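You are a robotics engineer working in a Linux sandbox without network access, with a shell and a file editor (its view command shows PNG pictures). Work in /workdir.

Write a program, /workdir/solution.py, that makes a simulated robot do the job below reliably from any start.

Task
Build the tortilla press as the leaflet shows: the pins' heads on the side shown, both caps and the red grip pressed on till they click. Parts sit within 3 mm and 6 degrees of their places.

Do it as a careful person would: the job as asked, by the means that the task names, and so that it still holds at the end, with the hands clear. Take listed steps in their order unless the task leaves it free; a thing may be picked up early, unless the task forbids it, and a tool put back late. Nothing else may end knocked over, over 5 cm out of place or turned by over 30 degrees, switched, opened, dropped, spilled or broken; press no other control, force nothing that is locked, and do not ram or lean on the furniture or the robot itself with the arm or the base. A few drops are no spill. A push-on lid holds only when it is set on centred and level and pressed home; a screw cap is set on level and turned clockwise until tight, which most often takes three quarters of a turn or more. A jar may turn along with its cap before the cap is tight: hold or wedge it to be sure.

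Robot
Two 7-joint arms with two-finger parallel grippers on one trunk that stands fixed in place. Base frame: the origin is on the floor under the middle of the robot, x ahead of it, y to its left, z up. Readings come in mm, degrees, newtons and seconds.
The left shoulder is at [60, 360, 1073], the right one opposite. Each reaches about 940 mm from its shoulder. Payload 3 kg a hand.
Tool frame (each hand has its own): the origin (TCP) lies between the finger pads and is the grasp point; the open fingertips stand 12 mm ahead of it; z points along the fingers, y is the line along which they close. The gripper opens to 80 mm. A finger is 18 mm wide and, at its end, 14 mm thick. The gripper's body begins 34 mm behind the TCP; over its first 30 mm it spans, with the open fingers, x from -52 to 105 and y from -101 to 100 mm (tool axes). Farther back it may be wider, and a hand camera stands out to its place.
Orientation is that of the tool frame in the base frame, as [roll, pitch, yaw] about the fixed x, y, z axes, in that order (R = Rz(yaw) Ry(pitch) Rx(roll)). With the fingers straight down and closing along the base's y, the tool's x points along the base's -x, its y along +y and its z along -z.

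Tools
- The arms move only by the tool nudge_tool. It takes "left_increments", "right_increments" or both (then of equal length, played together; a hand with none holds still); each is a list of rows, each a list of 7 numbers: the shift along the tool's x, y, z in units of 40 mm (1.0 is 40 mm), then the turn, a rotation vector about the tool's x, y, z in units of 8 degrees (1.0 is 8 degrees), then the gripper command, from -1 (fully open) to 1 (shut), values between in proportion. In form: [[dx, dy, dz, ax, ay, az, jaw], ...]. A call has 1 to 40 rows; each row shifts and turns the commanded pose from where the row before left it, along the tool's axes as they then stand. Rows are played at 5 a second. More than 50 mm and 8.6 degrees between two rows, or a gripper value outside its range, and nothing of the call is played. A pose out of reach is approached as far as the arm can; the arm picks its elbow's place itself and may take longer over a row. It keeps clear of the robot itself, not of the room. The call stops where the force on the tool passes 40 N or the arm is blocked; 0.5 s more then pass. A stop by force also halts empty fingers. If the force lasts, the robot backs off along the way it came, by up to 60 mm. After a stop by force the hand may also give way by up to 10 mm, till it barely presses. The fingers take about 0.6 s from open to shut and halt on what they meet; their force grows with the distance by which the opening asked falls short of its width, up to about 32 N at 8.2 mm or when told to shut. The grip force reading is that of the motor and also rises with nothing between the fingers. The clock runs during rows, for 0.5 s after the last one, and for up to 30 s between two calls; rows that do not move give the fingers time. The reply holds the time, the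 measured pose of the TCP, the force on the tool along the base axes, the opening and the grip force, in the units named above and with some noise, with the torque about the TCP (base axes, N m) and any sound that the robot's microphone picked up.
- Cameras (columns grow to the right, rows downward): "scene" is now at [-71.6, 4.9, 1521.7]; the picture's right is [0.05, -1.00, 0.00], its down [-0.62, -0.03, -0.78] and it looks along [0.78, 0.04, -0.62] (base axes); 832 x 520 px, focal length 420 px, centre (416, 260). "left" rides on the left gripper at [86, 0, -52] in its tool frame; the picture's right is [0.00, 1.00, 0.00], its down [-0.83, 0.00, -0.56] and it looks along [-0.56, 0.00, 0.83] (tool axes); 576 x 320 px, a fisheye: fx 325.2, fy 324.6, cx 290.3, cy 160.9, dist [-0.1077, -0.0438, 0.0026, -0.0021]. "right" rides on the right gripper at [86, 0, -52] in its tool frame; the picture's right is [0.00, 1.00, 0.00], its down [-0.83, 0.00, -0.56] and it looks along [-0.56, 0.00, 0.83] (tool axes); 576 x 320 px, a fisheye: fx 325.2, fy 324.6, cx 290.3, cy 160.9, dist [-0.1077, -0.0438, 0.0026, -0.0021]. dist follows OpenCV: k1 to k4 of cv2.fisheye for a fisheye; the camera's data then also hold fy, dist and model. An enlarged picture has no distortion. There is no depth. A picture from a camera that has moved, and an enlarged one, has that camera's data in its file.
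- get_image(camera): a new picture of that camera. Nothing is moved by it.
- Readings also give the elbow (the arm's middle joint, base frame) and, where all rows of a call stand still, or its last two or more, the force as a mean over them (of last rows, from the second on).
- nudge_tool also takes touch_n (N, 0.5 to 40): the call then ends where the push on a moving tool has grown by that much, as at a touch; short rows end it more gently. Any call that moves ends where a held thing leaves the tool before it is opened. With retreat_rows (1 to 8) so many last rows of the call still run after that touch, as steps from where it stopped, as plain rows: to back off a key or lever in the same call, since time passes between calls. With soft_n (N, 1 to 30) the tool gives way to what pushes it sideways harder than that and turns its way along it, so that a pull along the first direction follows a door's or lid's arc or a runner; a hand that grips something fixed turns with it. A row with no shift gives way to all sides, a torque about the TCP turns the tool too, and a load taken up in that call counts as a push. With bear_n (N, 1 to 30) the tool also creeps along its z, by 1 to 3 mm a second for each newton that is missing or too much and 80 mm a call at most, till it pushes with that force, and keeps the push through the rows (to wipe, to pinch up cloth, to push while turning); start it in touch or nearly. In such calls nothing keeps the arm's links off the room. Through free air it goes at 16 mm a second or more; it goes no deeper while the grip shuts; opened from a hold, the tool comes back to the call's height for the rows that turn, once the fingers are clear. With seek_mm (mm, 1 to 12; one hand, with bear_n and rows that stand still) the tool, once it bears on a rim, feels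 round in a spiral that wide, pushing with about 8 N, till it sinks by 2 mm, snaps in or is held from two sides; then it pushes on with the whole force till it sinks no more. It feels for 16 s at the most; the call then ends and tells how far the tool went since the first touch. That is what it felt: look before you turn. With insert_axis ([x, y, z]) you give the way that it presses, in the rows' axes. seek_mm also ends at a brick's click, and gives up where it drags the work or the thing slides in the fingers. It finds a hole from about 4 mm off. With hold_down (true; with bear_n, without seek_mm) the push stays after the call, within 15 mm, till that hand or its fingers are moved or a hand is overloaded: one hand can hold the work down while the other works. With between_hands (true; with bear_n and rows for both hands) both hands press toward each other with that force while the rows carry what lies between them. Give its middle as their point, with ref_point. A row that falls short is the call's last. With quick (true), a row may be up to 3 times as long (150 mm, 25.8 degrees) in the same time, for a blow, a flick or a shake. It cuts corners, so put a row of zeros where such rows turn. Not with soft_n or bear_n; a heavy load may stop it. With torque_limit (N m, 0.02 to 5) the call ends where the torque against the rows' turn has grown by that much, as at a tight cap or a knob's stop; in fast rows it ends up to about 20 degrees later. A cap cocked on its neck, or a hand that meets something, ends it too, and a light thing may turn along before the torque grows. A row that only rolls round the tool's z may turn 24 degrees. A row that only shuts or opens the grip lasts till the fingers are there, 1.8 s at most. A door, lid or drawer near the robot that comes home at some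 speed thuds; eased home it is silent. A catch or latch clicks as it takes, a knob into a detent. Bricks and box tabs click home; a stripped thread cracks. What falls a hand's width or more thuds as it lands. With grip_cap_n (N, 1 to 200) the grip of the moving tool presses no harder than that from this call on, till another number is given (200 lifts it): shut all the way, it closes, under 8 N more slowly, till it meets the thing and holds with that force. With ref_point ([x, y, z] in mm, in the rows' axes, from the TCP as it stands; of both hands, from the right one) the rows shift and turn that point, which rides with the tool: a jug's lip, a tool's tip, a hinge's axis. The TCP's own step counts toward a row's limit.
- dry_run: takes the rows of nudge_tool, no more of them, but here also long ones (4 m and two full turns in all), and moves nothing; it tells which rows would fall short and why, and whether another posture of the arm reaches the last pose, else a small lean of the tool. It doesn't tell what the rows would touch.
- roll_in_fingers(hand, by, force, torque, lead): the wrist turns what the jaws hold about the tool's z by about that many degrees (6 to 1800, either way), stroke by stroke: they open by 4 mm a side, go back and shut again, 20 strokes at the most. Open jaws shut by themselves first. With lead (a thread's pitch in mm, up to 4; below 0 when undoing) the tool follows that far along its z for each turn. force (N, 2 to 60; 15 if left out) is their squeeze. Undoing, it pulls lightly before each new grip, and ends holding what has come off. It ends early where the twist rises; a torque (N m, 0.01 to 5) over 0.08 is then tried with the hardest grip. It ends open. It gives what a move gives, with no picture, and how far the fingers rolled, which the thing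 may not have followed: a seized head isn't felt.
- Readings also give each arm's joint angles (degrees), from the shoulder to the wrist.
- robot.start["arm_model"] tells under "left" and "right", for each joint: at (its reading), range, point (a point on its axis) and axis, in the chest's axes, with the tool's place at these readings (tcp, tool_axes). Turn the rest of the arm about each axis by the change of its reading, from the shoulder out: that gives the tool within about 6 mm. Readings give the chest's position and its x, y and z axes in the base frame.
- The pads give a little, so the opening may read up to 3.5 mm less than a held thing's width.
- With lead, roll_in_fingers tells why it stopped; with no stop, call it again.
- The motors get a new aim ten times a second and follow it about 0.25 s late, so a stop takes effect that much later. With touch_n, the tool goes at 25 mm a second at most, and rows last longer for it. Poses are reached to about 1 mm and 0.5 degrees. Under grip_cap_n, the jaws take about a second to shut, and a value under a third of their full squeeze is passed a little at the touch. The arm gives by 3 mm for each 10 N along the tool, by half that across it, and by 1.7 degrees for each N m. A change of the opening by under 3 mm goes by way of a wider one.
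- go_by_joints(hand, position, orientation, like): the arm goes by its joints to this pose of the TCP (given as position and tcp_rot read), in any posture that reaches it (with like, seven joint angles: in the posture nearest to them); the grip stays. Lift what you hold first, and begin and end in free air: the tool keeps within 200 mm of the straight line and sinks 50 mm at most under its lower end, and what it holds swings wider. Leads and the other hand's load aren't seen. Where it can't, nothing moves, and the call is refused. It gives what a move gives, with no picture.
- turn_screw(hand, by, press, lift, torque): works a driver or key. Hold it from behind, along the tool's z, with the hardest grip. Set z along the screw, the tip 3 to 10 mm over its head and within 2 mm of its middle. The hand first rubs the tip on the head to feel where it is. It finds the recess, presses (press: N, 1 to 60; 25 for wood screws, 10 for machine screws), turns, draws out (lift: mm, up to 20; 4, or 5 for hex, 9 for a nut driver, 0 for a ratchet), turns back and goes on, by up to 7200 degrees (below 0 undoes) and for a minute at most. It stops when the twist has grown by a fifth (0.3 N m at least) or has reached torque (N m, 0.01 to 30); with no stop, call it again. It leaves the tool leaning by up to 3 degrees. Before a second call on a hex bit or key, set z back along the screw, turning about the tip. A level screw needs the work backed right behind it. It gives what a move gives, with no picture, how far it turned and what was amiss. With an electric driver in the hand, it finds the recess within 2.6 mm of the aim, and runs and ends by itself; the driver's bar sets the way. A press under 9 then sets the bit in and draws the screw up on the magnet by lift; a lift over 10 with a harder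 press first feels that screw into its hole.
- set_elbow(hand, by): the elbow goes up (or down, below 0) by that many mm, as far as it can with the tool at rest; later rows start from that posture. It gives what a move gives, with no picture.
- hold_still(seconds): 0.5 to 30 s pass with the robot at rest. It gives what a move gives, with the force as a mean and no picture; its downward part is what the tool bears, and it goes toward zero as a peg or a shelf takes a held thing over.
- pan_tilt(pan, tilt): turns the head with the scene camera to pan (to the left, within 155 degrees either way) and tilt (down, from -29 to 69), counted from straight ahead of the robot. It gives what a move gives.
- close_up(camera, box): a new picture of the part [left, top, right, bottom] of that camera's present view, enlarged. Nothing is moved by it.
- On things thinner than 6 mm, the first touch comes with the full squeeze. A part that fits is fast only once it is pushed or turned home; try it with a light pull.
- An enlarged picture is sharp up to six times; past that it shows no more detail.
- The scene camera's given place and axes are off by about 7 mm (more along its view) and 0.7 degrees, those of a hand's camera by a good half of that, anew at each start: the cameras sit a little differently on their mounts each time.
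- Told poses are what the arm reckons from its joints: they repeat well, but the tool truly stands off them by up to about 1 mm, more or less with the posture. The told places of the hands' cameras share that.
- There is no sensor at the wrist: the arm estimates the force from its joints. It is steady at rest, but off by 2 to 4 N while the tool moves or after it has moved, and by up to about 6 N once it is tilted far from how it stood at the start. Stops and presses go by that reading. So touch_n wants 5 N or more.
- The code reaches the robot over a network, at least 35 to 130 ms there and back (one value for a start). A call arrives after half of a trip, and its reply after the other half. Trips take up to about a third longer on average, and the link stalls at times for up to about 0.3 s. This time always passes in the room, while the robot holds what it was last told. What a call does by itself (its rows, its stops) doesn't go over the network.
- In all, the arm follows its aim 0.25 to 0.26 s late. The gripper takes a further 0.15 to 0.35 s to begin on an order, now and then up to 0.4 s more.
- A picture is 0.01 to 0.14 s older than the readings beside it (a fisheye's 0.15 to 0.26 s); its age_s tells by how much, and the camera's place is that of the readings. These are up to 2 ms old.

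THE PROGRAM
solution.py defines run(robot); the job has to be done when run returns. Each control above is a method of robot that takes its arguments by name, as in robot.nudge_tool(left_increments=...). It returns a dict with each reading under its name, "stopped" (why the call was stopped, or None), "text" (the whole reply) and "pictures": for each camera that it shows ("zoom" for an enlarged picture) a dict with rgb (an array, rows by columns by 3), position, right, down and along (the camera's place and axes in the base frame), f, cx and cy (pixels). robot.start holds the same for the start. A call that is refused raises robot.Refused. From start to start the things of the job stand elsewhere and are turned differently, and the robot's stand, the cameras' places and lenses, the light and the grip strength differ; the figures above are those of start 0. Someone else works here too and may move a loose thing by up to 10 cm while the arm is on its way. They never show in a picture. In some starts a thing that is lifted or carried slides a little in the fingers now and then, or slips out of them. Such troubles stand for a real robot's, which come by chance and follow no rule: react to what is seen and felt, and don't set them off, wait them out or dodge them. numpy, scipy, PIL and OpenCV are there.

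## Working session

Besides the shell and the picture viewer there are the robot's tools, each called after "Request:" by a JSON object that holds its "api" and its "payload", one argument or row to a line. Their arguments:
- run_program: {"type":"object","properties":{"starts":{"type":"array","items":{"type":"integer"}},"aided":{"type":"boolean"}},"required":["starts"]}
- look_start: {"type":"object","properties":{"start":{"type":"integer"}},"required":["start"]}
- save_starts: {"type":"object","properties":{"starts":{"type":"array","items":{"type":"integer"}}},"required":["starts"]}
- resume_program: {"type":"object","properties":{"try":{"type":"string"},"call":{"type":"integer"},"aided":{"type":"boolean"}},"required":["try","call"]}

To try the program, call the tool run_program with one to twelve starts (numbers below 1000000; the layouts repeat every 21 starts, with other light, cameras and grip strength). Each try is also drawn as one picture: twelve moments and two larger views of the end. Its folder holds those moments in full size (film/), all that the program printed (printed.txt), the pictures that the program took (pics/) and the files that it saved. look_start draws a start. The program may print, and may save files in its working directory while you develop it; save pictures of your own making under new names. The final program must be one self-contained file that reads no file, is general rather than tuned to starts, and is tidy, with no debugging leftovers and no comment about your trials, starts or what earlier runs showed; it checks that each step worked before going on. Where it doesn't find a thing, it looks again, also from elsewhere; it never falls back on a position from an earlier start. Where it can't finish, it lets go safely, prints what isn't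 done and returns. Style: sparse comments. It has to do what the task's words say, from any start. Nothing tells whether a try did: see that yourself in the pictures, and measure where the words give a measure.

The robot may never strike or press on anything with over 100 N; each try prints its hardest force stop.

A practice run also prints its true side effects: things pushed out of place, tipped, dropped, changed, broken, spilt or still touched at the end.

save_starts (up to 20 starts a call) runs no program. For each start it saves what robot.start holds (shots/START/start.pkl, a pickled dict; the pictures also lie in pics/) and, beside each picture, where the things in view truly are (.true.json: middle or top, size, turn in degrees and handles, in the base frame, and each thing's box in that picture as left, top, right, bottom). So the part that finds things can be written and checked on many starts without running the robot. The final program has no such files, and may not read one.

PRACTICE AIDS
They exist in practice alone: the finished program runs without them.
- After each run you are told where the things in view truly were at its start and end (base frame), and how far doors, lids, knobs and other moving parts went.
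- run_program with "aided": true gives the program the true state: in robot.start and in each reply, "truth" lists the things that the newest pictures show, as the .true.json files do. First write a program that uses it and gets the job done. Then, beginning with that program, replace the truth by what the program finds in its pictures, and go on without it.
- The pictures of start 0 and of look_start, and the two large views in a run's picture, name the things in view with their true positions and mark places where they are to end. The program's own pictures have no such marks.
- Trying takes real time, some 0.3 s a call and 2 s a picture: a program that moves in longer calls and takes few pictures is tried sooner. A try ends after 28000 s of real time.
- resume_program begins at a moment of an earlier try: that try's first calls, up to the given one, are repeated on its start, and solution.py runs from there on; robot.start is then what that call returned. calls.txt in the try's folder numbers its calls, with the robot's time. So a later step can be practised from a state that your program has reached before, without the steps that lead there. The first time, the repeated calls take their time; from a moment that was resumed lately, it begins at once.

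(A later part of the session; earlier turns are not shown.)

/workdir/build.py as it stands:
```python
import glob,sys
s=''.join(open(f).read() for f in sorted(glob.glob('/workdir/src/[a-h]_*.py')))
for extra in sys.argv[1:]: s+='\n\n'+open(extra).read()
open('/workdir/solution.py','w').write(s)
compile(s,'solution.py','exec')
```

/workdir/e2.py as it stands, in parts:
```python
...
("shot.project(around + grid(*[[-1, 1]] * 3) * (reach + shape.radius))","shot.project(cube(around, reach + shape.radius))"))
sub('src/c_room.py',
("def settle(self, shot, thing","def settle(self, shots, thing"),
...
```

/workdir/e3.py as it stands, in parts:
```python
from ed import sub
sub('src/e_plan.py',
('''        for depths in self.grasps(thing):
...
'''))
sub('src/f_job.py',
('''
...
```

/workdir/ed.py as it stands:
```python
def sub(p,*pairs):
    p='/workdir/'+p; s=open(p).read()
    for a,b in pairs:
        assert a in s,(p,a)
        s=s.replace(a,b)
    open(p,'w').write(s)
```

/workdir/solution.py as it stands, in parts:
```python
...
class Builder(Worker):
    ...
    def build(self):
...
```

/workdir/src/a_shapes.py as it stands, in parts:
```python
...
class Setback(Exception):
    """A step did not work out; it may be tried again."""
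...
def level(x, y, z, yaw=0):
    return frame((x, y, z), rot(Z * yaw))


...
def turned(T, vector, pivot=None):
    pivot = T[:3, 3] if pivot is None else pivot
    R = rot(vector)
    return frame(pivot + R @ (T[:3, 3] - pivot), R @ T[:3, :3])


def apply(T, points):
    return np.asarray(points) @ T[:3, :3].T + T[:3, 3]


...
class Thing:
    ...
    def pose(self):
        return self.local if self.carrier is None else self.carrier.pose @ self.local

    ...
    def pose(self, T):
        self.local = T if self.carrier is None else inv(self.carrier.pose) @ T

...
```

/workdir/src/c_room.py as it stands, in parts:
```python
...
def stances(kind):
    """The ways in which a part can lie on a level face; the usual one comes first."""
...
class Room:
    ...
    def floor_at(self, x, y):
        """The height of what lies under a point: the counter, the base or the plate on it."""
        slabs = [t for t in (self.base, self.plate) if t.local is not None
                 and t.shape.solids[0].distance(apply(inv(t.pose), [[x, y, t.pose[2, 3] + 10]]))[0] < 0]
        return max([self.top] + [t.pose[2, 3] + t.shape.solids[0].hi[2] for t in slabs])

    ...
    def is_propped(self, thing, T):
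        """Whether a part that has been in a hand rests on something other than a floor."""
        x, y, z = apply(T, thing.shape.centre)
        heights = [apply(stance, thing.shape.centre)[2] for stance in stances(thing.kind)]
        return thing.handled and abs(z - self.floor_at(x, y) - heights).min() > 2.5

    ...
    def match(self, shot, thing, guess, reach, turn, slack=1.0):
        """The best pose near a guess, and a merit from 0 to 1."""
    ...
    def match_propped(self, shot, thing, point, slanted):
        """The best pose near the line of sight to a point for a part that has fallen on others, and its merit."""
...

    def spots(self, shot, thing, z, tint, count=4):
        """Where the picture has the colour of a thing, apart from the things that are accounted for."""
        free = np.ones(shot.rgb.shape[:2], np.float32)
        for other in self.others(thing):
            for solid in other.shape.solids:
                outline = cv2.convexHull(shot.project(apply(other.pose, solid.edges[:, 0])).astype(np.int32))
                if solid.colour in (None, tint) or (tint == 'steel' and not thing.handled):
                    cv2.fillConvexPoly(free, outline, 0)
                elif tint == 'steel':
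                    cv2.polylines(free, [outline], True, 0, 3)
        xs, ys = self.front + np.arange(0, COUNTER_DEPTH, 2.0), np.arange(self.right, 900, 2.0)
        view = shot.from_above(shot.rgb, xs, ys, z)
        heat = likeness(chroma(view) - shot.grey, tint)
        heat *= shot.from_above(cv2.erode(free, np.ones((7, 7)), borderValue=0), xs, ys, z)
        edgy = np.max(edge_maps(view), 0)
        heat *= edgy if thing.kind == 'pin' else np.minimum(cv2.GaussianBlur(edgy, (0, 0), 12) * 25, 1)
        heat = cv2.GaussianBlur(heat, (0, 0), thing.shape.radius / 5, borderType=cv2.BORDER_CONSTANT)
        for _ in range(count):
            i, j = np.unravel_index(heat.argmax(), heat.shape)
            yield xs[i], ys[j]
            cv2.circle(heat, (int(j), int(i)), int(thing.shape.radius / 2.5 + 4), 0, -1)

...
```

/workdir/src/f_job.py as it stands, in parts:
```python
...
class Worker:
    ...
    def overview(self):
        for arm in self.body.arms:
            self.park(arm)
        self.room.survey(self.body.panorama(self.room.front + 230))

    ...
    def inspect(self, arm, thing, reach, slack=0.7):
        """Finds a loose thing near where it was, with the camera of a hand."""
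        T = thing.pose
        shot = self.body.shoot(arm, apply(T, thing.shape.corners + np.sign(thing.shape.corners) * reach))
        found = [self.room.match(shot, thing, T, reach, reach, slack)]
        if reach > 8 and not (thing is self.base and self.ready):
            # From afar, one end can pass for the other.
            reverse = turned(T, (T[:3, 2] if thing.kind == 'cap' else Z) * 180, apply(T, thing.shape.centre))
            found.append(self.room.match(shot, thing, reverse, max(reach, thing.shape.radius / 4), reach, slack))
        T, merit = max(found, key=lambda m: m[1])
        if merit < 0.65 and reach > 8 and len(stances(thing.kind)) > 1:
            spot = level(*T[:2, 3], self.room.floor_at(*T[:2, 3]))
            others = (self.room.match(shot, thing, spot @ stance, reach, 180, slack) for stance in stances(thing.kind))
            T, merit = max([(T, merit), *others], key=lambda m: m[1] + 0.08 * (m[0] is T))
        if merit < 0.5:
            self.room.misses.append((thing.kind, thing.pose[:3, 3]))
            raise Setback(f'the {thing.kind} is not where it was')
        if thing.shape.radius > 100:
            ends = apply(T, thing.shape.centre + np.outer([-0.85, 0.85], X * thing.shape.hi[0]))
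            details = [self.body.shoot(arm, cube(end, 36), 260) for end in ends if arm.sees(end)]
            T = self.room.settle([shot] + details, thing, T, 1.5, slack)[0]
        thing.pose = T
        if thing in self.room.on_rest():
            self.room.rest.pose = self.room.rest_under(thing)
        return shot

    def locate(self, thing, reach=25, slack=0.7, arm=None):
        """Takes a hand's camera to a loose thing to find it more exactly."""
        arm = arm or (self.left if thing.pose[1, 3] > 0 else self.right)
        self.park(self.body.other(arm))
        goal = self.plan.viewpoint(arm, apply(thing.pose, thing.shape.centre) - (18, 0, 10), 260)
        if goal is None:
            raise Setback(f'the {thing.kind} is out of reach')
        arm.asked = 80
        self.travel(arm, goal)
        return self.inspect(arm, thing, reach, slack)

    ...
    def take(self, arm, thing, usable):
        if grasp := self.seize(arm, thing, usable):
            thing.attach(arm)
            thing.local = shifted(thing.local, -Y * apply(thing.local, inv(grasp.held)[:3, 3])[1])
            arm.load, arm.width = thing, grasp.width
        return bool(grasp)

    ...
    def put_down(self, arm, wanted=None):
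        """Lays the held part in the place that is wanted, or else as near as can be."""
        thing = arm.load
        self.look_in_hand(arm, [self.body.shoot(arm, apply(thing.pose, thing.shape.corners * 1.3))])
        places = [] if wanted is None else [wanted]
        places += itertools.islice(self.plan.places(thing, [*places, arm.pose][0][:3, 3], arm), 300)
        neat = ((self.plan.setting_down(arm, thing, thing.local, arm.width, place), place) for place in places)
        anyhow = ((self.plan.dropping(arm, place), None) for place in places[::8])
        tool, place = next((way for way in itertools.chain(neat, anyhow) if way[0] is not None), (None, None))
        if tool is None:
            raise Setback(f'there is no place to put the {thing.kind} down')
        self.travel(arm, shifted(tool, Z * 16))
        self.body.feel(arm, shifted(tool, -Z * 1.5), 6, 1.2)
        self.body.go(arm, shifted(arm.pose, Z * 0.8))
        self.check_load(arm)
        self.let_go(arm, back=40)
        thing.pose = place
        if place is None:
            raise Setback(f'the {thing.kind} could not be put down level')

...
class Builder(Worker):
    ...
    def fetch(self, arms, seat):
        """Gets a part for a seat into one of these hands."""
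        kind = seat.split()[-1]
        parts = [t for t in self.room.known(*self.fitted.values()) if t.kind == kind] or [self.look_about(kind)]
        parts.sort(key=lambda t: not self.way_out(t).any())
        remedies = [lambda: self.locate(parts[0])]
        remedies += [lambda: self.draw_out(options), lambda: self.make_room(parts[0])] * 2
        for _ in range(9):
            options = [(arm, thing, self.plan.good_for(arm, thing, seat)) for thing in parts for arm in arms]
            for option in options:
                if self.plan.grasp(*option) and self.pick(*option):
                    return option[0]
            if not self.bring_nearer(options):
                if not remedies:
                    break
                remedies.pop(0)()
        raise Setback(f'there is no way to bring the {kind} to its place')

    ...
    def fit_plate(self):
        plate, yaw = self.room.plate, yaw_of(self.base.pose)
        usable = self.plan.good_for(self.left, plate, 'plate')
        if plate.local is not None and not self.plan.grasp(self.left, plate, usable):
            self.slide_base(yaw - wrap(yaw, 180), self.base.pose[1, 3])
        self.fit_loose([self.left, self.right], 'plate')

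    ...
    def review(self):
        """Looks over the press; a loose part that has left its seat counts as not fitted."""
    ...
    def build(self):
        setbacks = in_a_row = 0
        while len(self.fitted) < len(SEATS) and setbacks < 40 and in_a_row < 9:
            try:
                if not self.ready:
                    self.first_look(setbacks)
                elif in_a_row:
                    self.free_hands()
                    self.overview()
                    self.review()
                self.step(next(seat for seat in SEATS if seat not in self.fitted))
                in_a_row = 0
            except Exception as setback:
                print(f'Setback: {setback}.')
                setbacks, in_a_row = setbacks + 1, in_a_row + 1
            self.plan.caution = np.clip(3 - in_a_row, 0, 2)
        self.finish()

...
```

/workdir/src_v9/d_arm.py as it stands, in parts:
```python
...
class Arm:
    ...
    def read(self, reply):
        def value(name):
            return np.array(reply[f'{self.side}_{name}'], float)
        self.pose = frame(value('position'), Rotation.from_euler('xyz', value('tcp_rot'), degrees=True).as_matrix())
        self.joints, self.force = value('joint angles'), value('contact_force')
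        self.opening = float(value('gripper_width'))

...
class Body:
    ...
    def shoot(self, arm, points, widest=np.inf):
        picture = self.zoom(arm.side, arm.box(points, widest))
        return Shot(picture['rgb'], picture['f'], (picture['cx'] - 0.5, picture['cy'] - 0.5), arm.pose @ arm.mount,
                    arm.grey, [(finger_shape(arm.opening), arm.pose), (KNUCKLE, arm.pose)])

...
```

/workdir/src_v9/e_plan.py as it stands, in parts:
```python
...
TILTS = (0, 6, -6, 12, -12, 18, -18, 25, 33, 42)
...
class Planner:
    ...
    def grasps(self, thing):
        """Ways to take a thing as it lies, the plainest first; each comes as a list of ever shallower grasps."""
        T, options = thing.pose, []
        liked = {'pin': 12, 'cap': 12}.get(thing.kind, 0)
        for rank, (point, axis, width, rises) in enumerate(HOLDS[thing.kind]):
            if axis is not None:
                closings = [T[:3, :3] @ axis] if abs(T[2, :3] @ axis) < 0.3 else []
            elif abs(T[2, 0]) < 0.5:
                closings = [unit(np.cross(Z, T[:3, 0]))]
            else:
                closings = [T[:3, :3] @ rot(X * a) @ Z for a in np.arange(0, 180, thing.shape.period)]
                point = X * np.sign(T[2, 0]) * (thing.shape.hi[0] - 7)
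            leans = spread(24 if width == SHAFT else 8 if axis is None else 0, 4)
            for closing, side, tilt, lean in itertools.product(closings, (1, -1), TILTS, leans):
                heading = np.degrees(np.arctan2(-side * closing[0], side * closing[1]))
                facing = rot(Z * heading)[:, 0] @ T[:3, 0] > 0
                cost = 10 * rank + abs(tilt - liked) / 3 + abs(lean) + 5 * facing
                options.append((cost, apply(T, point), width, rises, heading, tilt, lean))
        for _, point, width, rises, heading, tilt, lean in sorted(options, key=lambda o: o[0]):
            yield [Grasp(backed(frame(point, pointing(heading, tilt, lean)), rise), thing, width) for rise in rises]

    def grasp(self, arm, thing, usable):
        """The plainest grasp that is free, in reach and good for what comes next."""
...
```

```bash
cd /workdir; python3 - <<'E'
from ed import sub
s=open('src/f_job.py').read()
a=s.index("        T = thing.pose\n        shot = self.body.shoot(arm, apply(T, thing.shape.corners + np.sign"); b=s.index("        if merit < 0.5:\n            self.room.misses")
s=s[:a]+'''        shot = self.body.shoot(arm, apply(thing.pose, thing.shape.corners + np.sign(thing.shape.corners) * reach))
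        if reach < 8 or (thing is self.base and self.ready):
            T, merit = self.room.match(shot, thing, thing.pose, reach, reach, slack)
        else:
            T, merit = self.room.reconsider(shot, thing, reach, slack)
'''+s[b:]
open('src/f_job.py','w').write(s)
sub('src/c_room.py',
('''    def spots(self, shot''','''    def reconsider(self, shot, thing, reach, slack):
        """As match, but for a thing seen only from afar: it may lie the other way round, on another side or aslant."""
        T, shape = thing.pose, thing.shape
        middle, whole = apply(T, shape.centre), reach > shape.radius / 8

        def better(found, handicap=0.0):
            return found if found[1] - handicap > best[1] else best

        best = self.match(shot, thing, T, reach, reach, slack)
        if whole:
            reverse = turned(T, (T[:3, 2] if thing.kind == 'cap' else Z) * 180, middle)
            best = better(self.match(shot, thing, reverse, max(reach, shape.radius / 4), reach, slack))
        if best[1] < 0.65 and len(stances(thing.kind)) > 1:
            spot = level(*middle[:2], self.floor_at(*middle[:2]))
            best = better(max((self.match(shot, thing, spot @ stance, reach, 180, slack)
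                               for stance in stances(thing.kind)), key=lambda found: found[1]), 0.08)
        for slanted in (False, True) if thing.handled and whole else ():
            if best[1] < (0.7 if slanted or not self.is_propped(thing, best[0]) else 1):
                best = better(self.match_propped(shot, thing, middle, slanted))
        return best

    def spots(self, shot'''))
sub('src/f_job.py',
("""        if goal is None:
            raise Setback(f'the {thing.kind} is out of reach')
""","""        if goal is None:
            self.room.misses += [(thing.kind, thing.pose[:3, 3])] * 2
            raise Setback(f'the {thing.kind} is out of reach')
"""),
("""            arm.load, arm.width = thing, grasp.width
""","""            arm.load, arm.width, thing.handled = thing, grasp.width, True
"""),
("""        thing.pose = place
        if place is None:""","""        thing.pose, thing.handled = place, place is None
        if place is None:"""),
("""        remedies = [lambda: self.locate(parts[0])]
""","""        if kind == 'lever' or self.room.is_propped(parts[0], parts[0].pose):
            self.locate(parts[0])
        remedies = [lambda: self.locate(parts[0])]
"""),
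("""        if plate.local is not None and not self.plan.grasp(self.left, plate, usable):
""","""        if plate.local is not None and not (self.room.is_propped(plate, plate.pose)
                                            or self.plan.grasp(self.left, plate, usable)):
"""),
("""                    self.overview()
                    self.review()
""","""                    self.overview()
                    if self.fitted:
                        self.review()
"""))
sub('src/e_plan.py',
("""                closings = [T[:3, :3] @ axis] if abs(T[2, :3] @ axis) < 0.3 else []
            elif abs(T[2, 0]) < 0.5:
""","""                closings = [T[:3, :3] @ axis]
            elif abs(T[2, 0]) < 0.75:
"""),
("""            for closing, side, tilt, lean in itertools.product(closings, (1, -1), TILTS, leans):
""","""            closings = [closing for closing in closings if abs(closing[2]) < 0.5]
            for closing, side, tilt, lean in itertools.product(closings, (1, -1), TILTS, leans):
"""),
("""                options.append((cost, apply(T, point), width, rises, heading, tilt, lean))
""","""                lean += np.degrees(np.arcsin(side * closing[2]))
                options.append((cost, apply(T, point), width, rises, heading, tilt, lean))
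"""))
E
sed -n '/    def inspect/,/return shot/p' src/f_job.py; cat fk.sh; grep -n "astray\|handled" src/*.py | wc -l
```

```text
    def inspect(self, arm, thing, reach, slack=0.7):
        """Finds a loose thing near where it was, with the camera of a hand."""
        shot = self.body.shoot(arm, apply(thing.pose, thing.shape.corners + np.sign(thing.shape.corners) * reach))
        if reach < 8 or (thing is self.base and self.ready):
            T, merit = self.room.match(shot, thing, thing.pose, reach, reach, slack)
        else:
            T, merit = self.room.reconsider(shot, thing, reach, slack)
        if merit < 0.5:
            self.room.misses.append((thing.kind, thing.pose[:3, 3]))
            raise Setback(f'the {thing.kind} is not where it was')
        if thing.shape.radius > 100:
            ends = apply(T, thing.shape.centre + np.outer([-0.85, 0.85], X * thing.shape.hi[0]))
            details = [self.body.shoot(arm, cube(end, 36), 260) for end in ends if arm.sees(end)]
            T = self.room.settle([shot] + details, thing, T, 1.5, slack)[0]
        thing.pose = T
        if thing in self.room.on_rest():
            self.room.rest.pose = self.room.rest_under(thing)
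        return shot
#!/bin/bash
(python3 fake.py $1 0 1 2 3 4 5 6 7 8 9 > /tmp/fa.txt 2>&1 & python3 fake.py $1 10 11 12 13 14 15 16 17 18 19 > /tmp/fb.txt 2>&1; wait; cat /tmp/fa.txt /tmp/fb.txt | cut -c1-${2:-220} | awk '{k=$4; c[k]++; if ($1!="BAD" || c[k]%4==1) print}')
8
```

```bash
cd /workdir; echo "{'plate':2}" > odds.cfg; cat > mk.sh <<'E'
#!/bin/bash
python3 build.py dev.py; sed -i 's/in_a_row < 9:/in_a_row < 7:/' solution.py
E
chmod +x mk.sh; ./mk.sh; printf '\nlow pin\n' > dev.cfg
```

```text
(no output)
```

Request:
{"api": "run_program", "payload": {
  "starts": [2,5,7,8,9,10],
  "aided": true
}}

```text
start 2: the program ran to its end; ended at 205 s after 86 calls; force stops 0; side effects: none; picture: runs/043_start2/film.png
truly, at the start (base frame, mm): press base middle [725.0, 70.0, 970.0], turned 173.0 degrees; top plate middle [674.0, 335.0, 940.0], turned -94.0 degrees; pressure block middle [544.0, 447.0, 930.0], turned -178.0 degrees; press lever middle [727.0, -71.0, 926.0], turned 180.0 degrees; pivot pin middle [838.0, -155.0, 930.0], turned 83.0 degrees; pivot pin middle [893.0, -162.0, 930.0], turned 83.0 degrees; lever grip middle [710.0, -132.0, 929.0], turned -164.0 degrees; pin cap middle [684.0, -242.0, 924.0], turned -15.0 degrees; pin cap middle [535.0, -163.0, 924.0], turned -6.0 degrees; pin rest middle [864.0, -172.0, 923.0], turned -97.0 degrees; tortilla press leaflet middle [879.0, 410.0, 1048.0], turned -90.0 degrees
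truly, at the end (base frame, mm): press base middle [725.0, 70.0, 970.0], turned 173.0 degrees; top plate middle [742.0, 68.0, 973.0], turned 173.0 degrees; pressure block middle [544.0, 447.0, 930.0], turned -178.0 degrees; press lever middle [727.0, -71.0, 926.0], turned 180.0 degrees; pivot pin middle [838.0, -155.0, 930.0], turned 83.0 degrees; pivot pin middle [893.0, -162.0, 930.0], turned 83.0 degrees; lever grip middle [710.0, -132.0, 929.0], turned -164.0 degrees; pin cap middle [684.0, -242.0, 924.0], turned -15.0 degrees; pin cap middle [535.0, -163.0, 924.0], turned -6.0 degrees; pin rest middle [864.0, -172.0, 923.0], turned -97.0 degrees; tortilla press leaflet middle [879.0, 410.0, 1048.0], turned -90.0 degrees; wrap drawer middle [685.0, -74.0, 756.0], slid to 0.0 (shut 0.0, open 357.0)
truly, parts that move: wrap drawer slides from 0 (shut) to 357 (open) mm: 0 at the start, 0 to 0 on the way, 0 at the end; baking tool drawer slides from 0 (shut) to 357 (open) mm: 0 at the start, 0 to 0 on the way, 0 at the end
...........................................................................................................................................
.......................................................................................................................................................................................................
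.......................................................................................................................................................................................................
.......................................................................................................................................................................................................
.......................................................................................................................................................................................................
.......................................................................................................................................................................................................
.......................................................................................................................................................................................................
.......................................................................................................................................................................................................
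.......................................................................................................................................................................................................
.......................................................................................................................................................................................................
.......................................................................................................................................................................................................
.......................................................................................................................................................................................................

[86 205s] END 1 ['27 dropped plate', '27 the plate has slipped out of the hand', '53 dropped plate', '53 the plate has slipped out of the hand'] pp 0.8 cpu 69

start 5: the program ran to its end; ended at 182 s after 89 calls; force stops 0; side effects: none; picture: runs/043_start5/film.png
truly, at the start (base frame, mm): press base middle [752.0, 78.0, 970.0], turned 1.0 degrees; top plate middle [645.0, 376.0, 940.0], turned -92.0 degrees; pressure block middle [645.0, 601.0, 930.0], turned -135.0 degrees; press lever middle [754.0, -52.0, 926.0], turned 179.0 degrees; pivot pin middle [811.0, -146.0, 930.0], turned 50.0 degrees; pivot pin middle [854.0, -182.0, 930.0], turned 50.0 degrees; lever grip middle [584.0, -158.0, 929.0], turned 171.0 degrees; pin cap middle [540.0, -86.0, 924.0], turned -16.0 degrees; pin cap middle [609.0, -309.0, 924.0], turned -29.0 degrees; tortilla press leaflet middle [861.0, 392.0, 1048.0], turned -89.0 degrees; pin rest middle [824.0, -174.0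, 923.0], turned -130.0 degrees
truly, at the end (base frame, mm): press base middle [752.0, 78.0, 970.0], turned 1.0 degrees; top plate middle [734.0, 77.0, 973.0], turned 2.0 degrees; pressure block middle [645.0, 601.0, 930.0], turned -135.0 degrees; press lever middle [754.0, -52.0, 926.0], turned 179.0 degrees; pivot pin middle [811.0, -146.0, 930.0], turned 50.0 degrees; pivot pin middle [854.0, -182.0, 930.0], turned 50.0 degrees; lever grip middle [584.0, -158.0, 929.0], turned 171.0 degrees; pin cap middle [540.0, -86.0, 924.0], turned -16.0 degrees; pin cap middle [609.0, -309.0, 924.0], turned -29.0 degrees; pin rest middle [824.0, -174.0, 923.0], turned -130.0 degrees; tortilla press leaflet middle [861.0, 392.0, 1048.0], turned -89.0 degrees; wrap drawer middle [685.0, -74.0, 756.0], slid to 0.0 (shut 0.0, open 357.0)
truly, parts that move: wrap drawer slides from 0 (shut) to 357 (open) mm: 0 at the start, 0 to 0 on the way, 0 at the end; baking tool drawer slides from 0 (shut) to 357 (open) mm: 0 at the start, 0 to 0 on the way, 0 at the end
...........................................................................................................................................
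.......................................................................................................................................................................................................
.......................................................................................................................................................................................................
.......................................................................................................................................................................................................
.......................................................................................................................................................................................................
.......................................................................................................................................................................................................
.......................................................................................................................................................................................................
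.......................................................................................................................................................................................................
.......................................................................................................................................................................................................
.......................................................................................................................................................................................................
.......................................................................................................................................................................................................
.......................................................................................................................................................................................................

[89 182s] END 1 ['27 dropped plate', '27 the plate has slipped out of the hand', '52 dropped plate', '52 the plate has slipped out of the hand'] pp 0.4 cpu 66

start 7: the program ran to its end; ended at 577 s after 84 calls; force stops 0; side effects: none; picture: runs/043_start7/film.png
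truly, at the start (base frame, mm): press base middle [796.0, 15.0, 970.0], turned -1.0 degrees; top plate middle [657.0, 247.0, 940.0], turned 104.0 degrees; pressure block middle [595.0, 437.0, 930.0], turned -129.0 degrees; press lever middle [791.0, -124.0, 926.0], turned -174.0 degrees; pivot pin middle [783.0, -258.0, 930.0], turned 78.0 degrees; pivot pin middle [838.0, -269.0, 930.0], turned 78.0 degrees; lever grip middle [582.0, -146.0, 929.0], turned 180.0 degrees; pin cap middle [657.0, -294.0, 924.0], turned 26.0 degrees; pin cap middle [561.0, -354.0, 924.0], turned 10.0 degrees; tortilla press leaflet middle [879.0, 360.0, 1048.0], turned -90.0 degrees
truly, at the end (base frame, mm): press base middle [796.0, 15.0, 970.0], turned -1.0 degrees; top plate middle [591.0, 26.0, 974.0], turned -2.0 degrees; pressure block middle [595.0, 437.0, 930.0], turned -129.0 degrees; press lever middle [791.0, -124.0, 926.0], turned -174.0 degrees; pivot pin middle [783.0, -258.0, 930.0], turned 78.0 degrees; pivot pin middle [838.0, -269.0, 930.0], turned 78.0 degrees; lever grip middle [582.0, -146.0, 929.0], turned 180.0 degrees; pin cap middle [657.0, -294.0, 924.0], turned 26.0 degrees; pin cap middle [561.0, -354.0, 924.0], turned 10.0 degrees
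truly, parts that move: wrap drawer slides from 0 (shut) to 357 (open) mm: 0 at the start, 0 to 0 on the way, 0 at the end; baking tool drawer slides from 0 (shut) to 357 (open) mm: 0 at the start, 0 to 0 on the way, 0 at the end
................................................................................................................................................................................................
.......................................................................................................................................................................................................
.......................................................................................................................................................................................................
.......................................................................................................................................................................................................
.......................................................................................................................................................................................................
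.......................................................................................................................................................................................................
.......................................................................................................................................................................................................
.......................................................................................................................................................................................................
.......................................................................................................................................................................................................
.......................................................................................................................................................................................................
.......................................................................................................................................................................................................

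[84 577s] END 0 ['27 dropped plate', '27 the plate has slipped out of the hand', '38 the plate is not where it was', '47 the plate is not where it was', '56 the plate is not where it was', '65 the plate is not where it was', '74 the plate is not where it was', '83 the plate is not where it was']  cpu 640

start 8: the program ran to its end; ended at 169 s after 81 calls; force stops 0; side effects: none; picture: runs/043_start8/film.png
truly, at the start (base frame, mm): press base middle [766.0, 23.0, 970.0], turned 171.0 degrees; top plate middle [696.0, 296.0, 940.0], turned -99.0 degrees; pressure block middle [624.0, 499.0, 930.0], turned -60.0 degrees; press lever middle [759.0, -110.0, 926.0], turned -180.0 degrees; pivot pin middle [751.0, -293.0, 930.0], turned 58.0 degrees; pivot pin middle [798.0, -322.0, 930.0], turned 58.0 degrees; lever grip middle [784.0, -199.0, 929.0], turned 171.0 degrees; pin cap middle [608.0, -186.0, 924.0], turned 5.0 degrees; pin cap middle [675.0, -217.0, 924.0], turned -21.0 degrees; pin rest middle [767.0, -319.0, 923.0], turned -122.0 degrees
truly, at the end (base frame, mm): press base middle [766.0, 23.0, 970.0], turned 171.0 degrees; top plate middle [784.0, 21.0, 973.0], turned 171.0 degrees; pressure block middle [624.0, 499.0, 930.0], turned -60.0 degrees; press lever middle [759.0, -110.0, 926.0], turned -180.0 degrees; pivot pin middle [751.0, -293.0, 930.0], turned 58.0 degrees; pivot pin middle [798.0, -322.0, 930.0], turned 58.0 degrees; lever grip middle [784.0, -199.0, 929.0], turned 171.0 degrees; pin cap middle [608.0, -186.0, 924.0], turned 5.0 degrees; pin cap middle [675.0, -217.0, 924.0], turned -21.0 degrees; wrap drawer middle [735.0, -124.0, 756.0], slid to 0.0 (shut 0.0, open 357.0); pin rest middle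 [767.0, -319.0, 923.0], turned -122.0 degrees; tortilla press leaflet middle [917.0, 388.0, 1048.0], turned -88.0 degrees
truly, parts that move: wrap drawer slides from 0 (shut) to 357 (open) mm: 0 at the start, 0 to 0 on the way, 0 at the end; baking tool drawer slides from 0 (shut) to 357 (open) mm: 0 at the start, 0 to 0 on the way, 0 at the end
.......................................................................................................................................................................
.......................................................................................................................................................................................................
.......................................................................................................................................................................................................
.......................................................................................................................................................................................................
.......................................................................................................................................................................................................
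.......................................................................................................................................................................................................
.......................................................................................................................................................................................................
.......................................................................................................................................................................................................
.......................................................................................................................................................................................................
.......................................................................................................................................................................................................
.......................................................................................................................................................................................................
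.......................................................................................................................................................................................................

[81 169s] END 1 ['17 the plate is not where it was', '39 dropped plate', '39 the plate has slipped out of the hand'] pp 1.0 cpu 65

start 9: the program ran to its end; ended at 293 s after 113 calls; force stops 0; side effects: none; picture: runs/043_start9/film.png
truly, at the start (base frame, mm): press base middle [781.0, 39.0, 970.0], turned -175.0 degrees; top plate middle [641.0, 262.0, 940.0], turned 178.0 degrees; pressure block middle [600.0, 415.0, 930.0], turned 62.0 degrees; press lever middle [736.0, -105.0, 926.0], turned 175.0 degrees; pivot pin middle [733.0, -290.0, 930.0], turned 69.0 degrees; pivot pin middle [785.0, -310.0, 930.0], turned 69.0 degrees; lever grip middle [725.0, -195.0, 929.0], turned 156.0 degrees; pin cap middle [619.0, -220.0, 924.0], turned -1.0 degrees; pin cap middle [570.0, -316.0, 924.0], turned -30.0 degrees; pin rest middle [754.0, -312.0, 923.0], turned -111.0 degrees
truly, at the end (base frame, mm): press base middle [781.0, 39.0, 970.0], turned -175.0 degrees; top plate middle [799.0, 41.0, 973.0], turned -175.0 degrees; pressure block middle [600.0, 415.0, 930.0], turned 62.0 degrees; press lever middle [736.0, -105.0, 926.0], turned 175.0 degrees; pivot pin middle [733.0, -290.0, 930.0], turned 69.0 degrees; pivot pin middle [785.0, -310.0, 930.0], turned 69.0 degrees; lever grip middle [725.0, -195.0, 929.0], turned 156.0 degrees; pin cap middle [619.0, -220.0, 924.0], turned -1.0 degrees; pin cap middle [570.0, -316.0, 924.0], turned -30.0 degrees; wrap drawer middle [685.0, -124.0, 756.0], slid to 0.0 (shut 0.0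, open 357.0); tortilla press leaflet middle [880.0, 365.0, 1048.0], turned -89.0 degrees; pin rest middle [754.0, -312.0, 923.0], turned -111.0 degrees
truly, parts that move: wrap drawer slides from 0 (shut) to 357 (open) mm: 0 at the start, 0 to 0 on the way, 0 at the end; baking tool drawer slides from 0 (shut) to 357 (open) mm: 0 at the start, 0 to 0 on the way, 0 at the end
.........................................................................................................................................
.......................................................................................................................................................................................................
.......................................................................................................................................................................................................
.......................................................................................................................................................................................................
.......................................................................................................................................................................................................
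.......................................................................................................................................................................................................
.......................................................................................................................................................................................................
.......................................................................................................................................................................................................
.......................................................................................................................................................................................................
.......................................................................................................................................................................................................
.......................................................................................................................................................................................................
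.......................................................................................................................................................................................................

[113 293s] END 1 ['29 dropped plate', '29 the plate has slipped out of the hand', '76 dropped plate', '76 the plate has slipped out of the hand'] pp 0.4 cpu 135

start 10: the program ran to its end; ended at 128 s after 63 calls; force stops 0; side effects: none; picture: runs/043_start10/film.png
truly, at the start (base frame, mm): press base middle [760.0, 12.0, 970.0], turned -1.0 degrees; top plate middle [642.0, 262.0, 940.0], turned 11.0 degrees; pressure block middle [595.0, 560.0, 930.0], turned 10.0 degrees; press lever middle [738.0, -133.0, 926.0], turned 179.0 degrees; pivot pin middle [734.0, -286.0, 930.0], turned 52.0 degrees; pivot pin middle [778.0, -320.0, 930.0], turned 52.0 degrees; lever grip middle [586.0, -199.0, 929.0], turned -167.0 degrees; pin cap middle [622.0, -255.0, 924.0], turned -34.0 degrees; pin cap middle [561.0, -321.0, 924.0], turned 13.0 degrees; pin rest middle [748.0, -314.0, 923.0], turned -128.0 degrees; tortilla press leaflet middle [879.0, 360.0, 1048.0], turned -90.0 degrees
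truly, at the end (base frame, mm): press base middle [760.0, 12.0, 970.0], turned -1.0 degrees; top plate middle [744.0, 13.0, 973.0], turned -1.0 degrees; pressure block middle [595.0, 560.0, 930.0], turned 10.0 degrees; press lever middle [738.0, -133.0, 926.0], turned 179.0 degrees; pivot pin middle [734.0, -286.0, 930.0], turned 52.0 degrees; pivot pin middle [778.0, -320.0, 930.0], turned 52.0 degrees; lever grip middle [586.0, -199.0, 929.0], turned -167.0 degrees; pin cap middle [622.0, -255.0, 924.0], turned -34.0 degrees; pin cap middle [561.0, -321.0, 924.0], turned 13.0 degrees; pin rest middle [748.0, -314.0, 923.0], turned -128.0 degrees; wrap drawer middle [685.0, -124.0, 756.0], slid to 0.0 (shut 0.0, open 357.0); tortilla press leaflet middle [879.0, 360.0, 1048.0], turned -90.0 degrees
truly, parts that move: wrap drawer slides from 0 (shut) to 357 (open) mm: 0 at the start, 0 to 0 on the way, 0 at the end; baking tool drawer slides from 0 (shut) to 357 (open) mm: 0 at the start, 0 to 0 on the way, 0 at the end
til
.......................................................................................................................................................................................................
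.......................................................................................................................................................................................................
.......................................................................................................................................................................................................
.......................................................................................................................................................................................................
.......................................................................................................................................................................................................
.......................................................................................................................................................................................................
.......................................................................................................................................................................................................
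.......................................................................................................................................................................................................
.......................................................................................................................................................................................................
.......................................................................................................................................................................................................
.......................................................................................................................................................................................................
.......................................................................................................................................................................................................

[63 128s] END 1 ['29 dropped plate', '29 the plate has slipped out of the hand'] pp 2.0 cpu 44
```

```bash
cd /workdir; ls; cat dev.cfg; cat odds.cfg; wc -l src/*.py; ls runs | tail -20
```

```text
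a1.py
a2.py
a3.py
a4.py
a5.py
build.py
cache
cal.py
ck.py
d1.py
dbg.py
dev.cfg
dev.py
dr.py
e1.py
e2.py
e3.py
ed.py
fake.py
fc.py
fc2.py
fk.out
fk.sh
fl1.py
fl2.py
h1.py
hook.py
hook_drop.py
ik1.py
ik2.py
ik3.py
k1.py
lf.py
lg.sh
lib0.py
m1.pkl
m1.py
m2.pkl
m2.py
m3.pkl
m3.py
meas.py
mk.sh
mont.py
ms.py
o1.txt
o2.txt
odds.cfg
ph.py
ph2.py
ph3.py
ph4.py
ph5.py
pics
prof.py
runs
sheet.py
shots
sol_clean_041.py
sol_keep.py
solution.py
src
src_v1
src_v2
src_v3
src_v4
src_v5
src_v6
src_v7
src_v8
src_v9
start0
sv.py
t1.py
t2.py
t3.py
t4.py
tile.py
vf.py
w1.py
zs.py

low pin
{'plate':2}
   299 src/a_shapes.py
   207 src/b_vision.py
   268 src/c_room.py
   274 src/d_arm.py
   425 src/e_plan.py
   669 src/f_job.py
  2142 total
041_start112
041_start113
041_start114
041_start20
042_start1
042_start107
042_start2
042_start3
042_start4
042_start5
042_start6
042_start7
042_start8
042_start9
043_start10
043_start2
043_start5
043_start7
043_start8
043_start9
```

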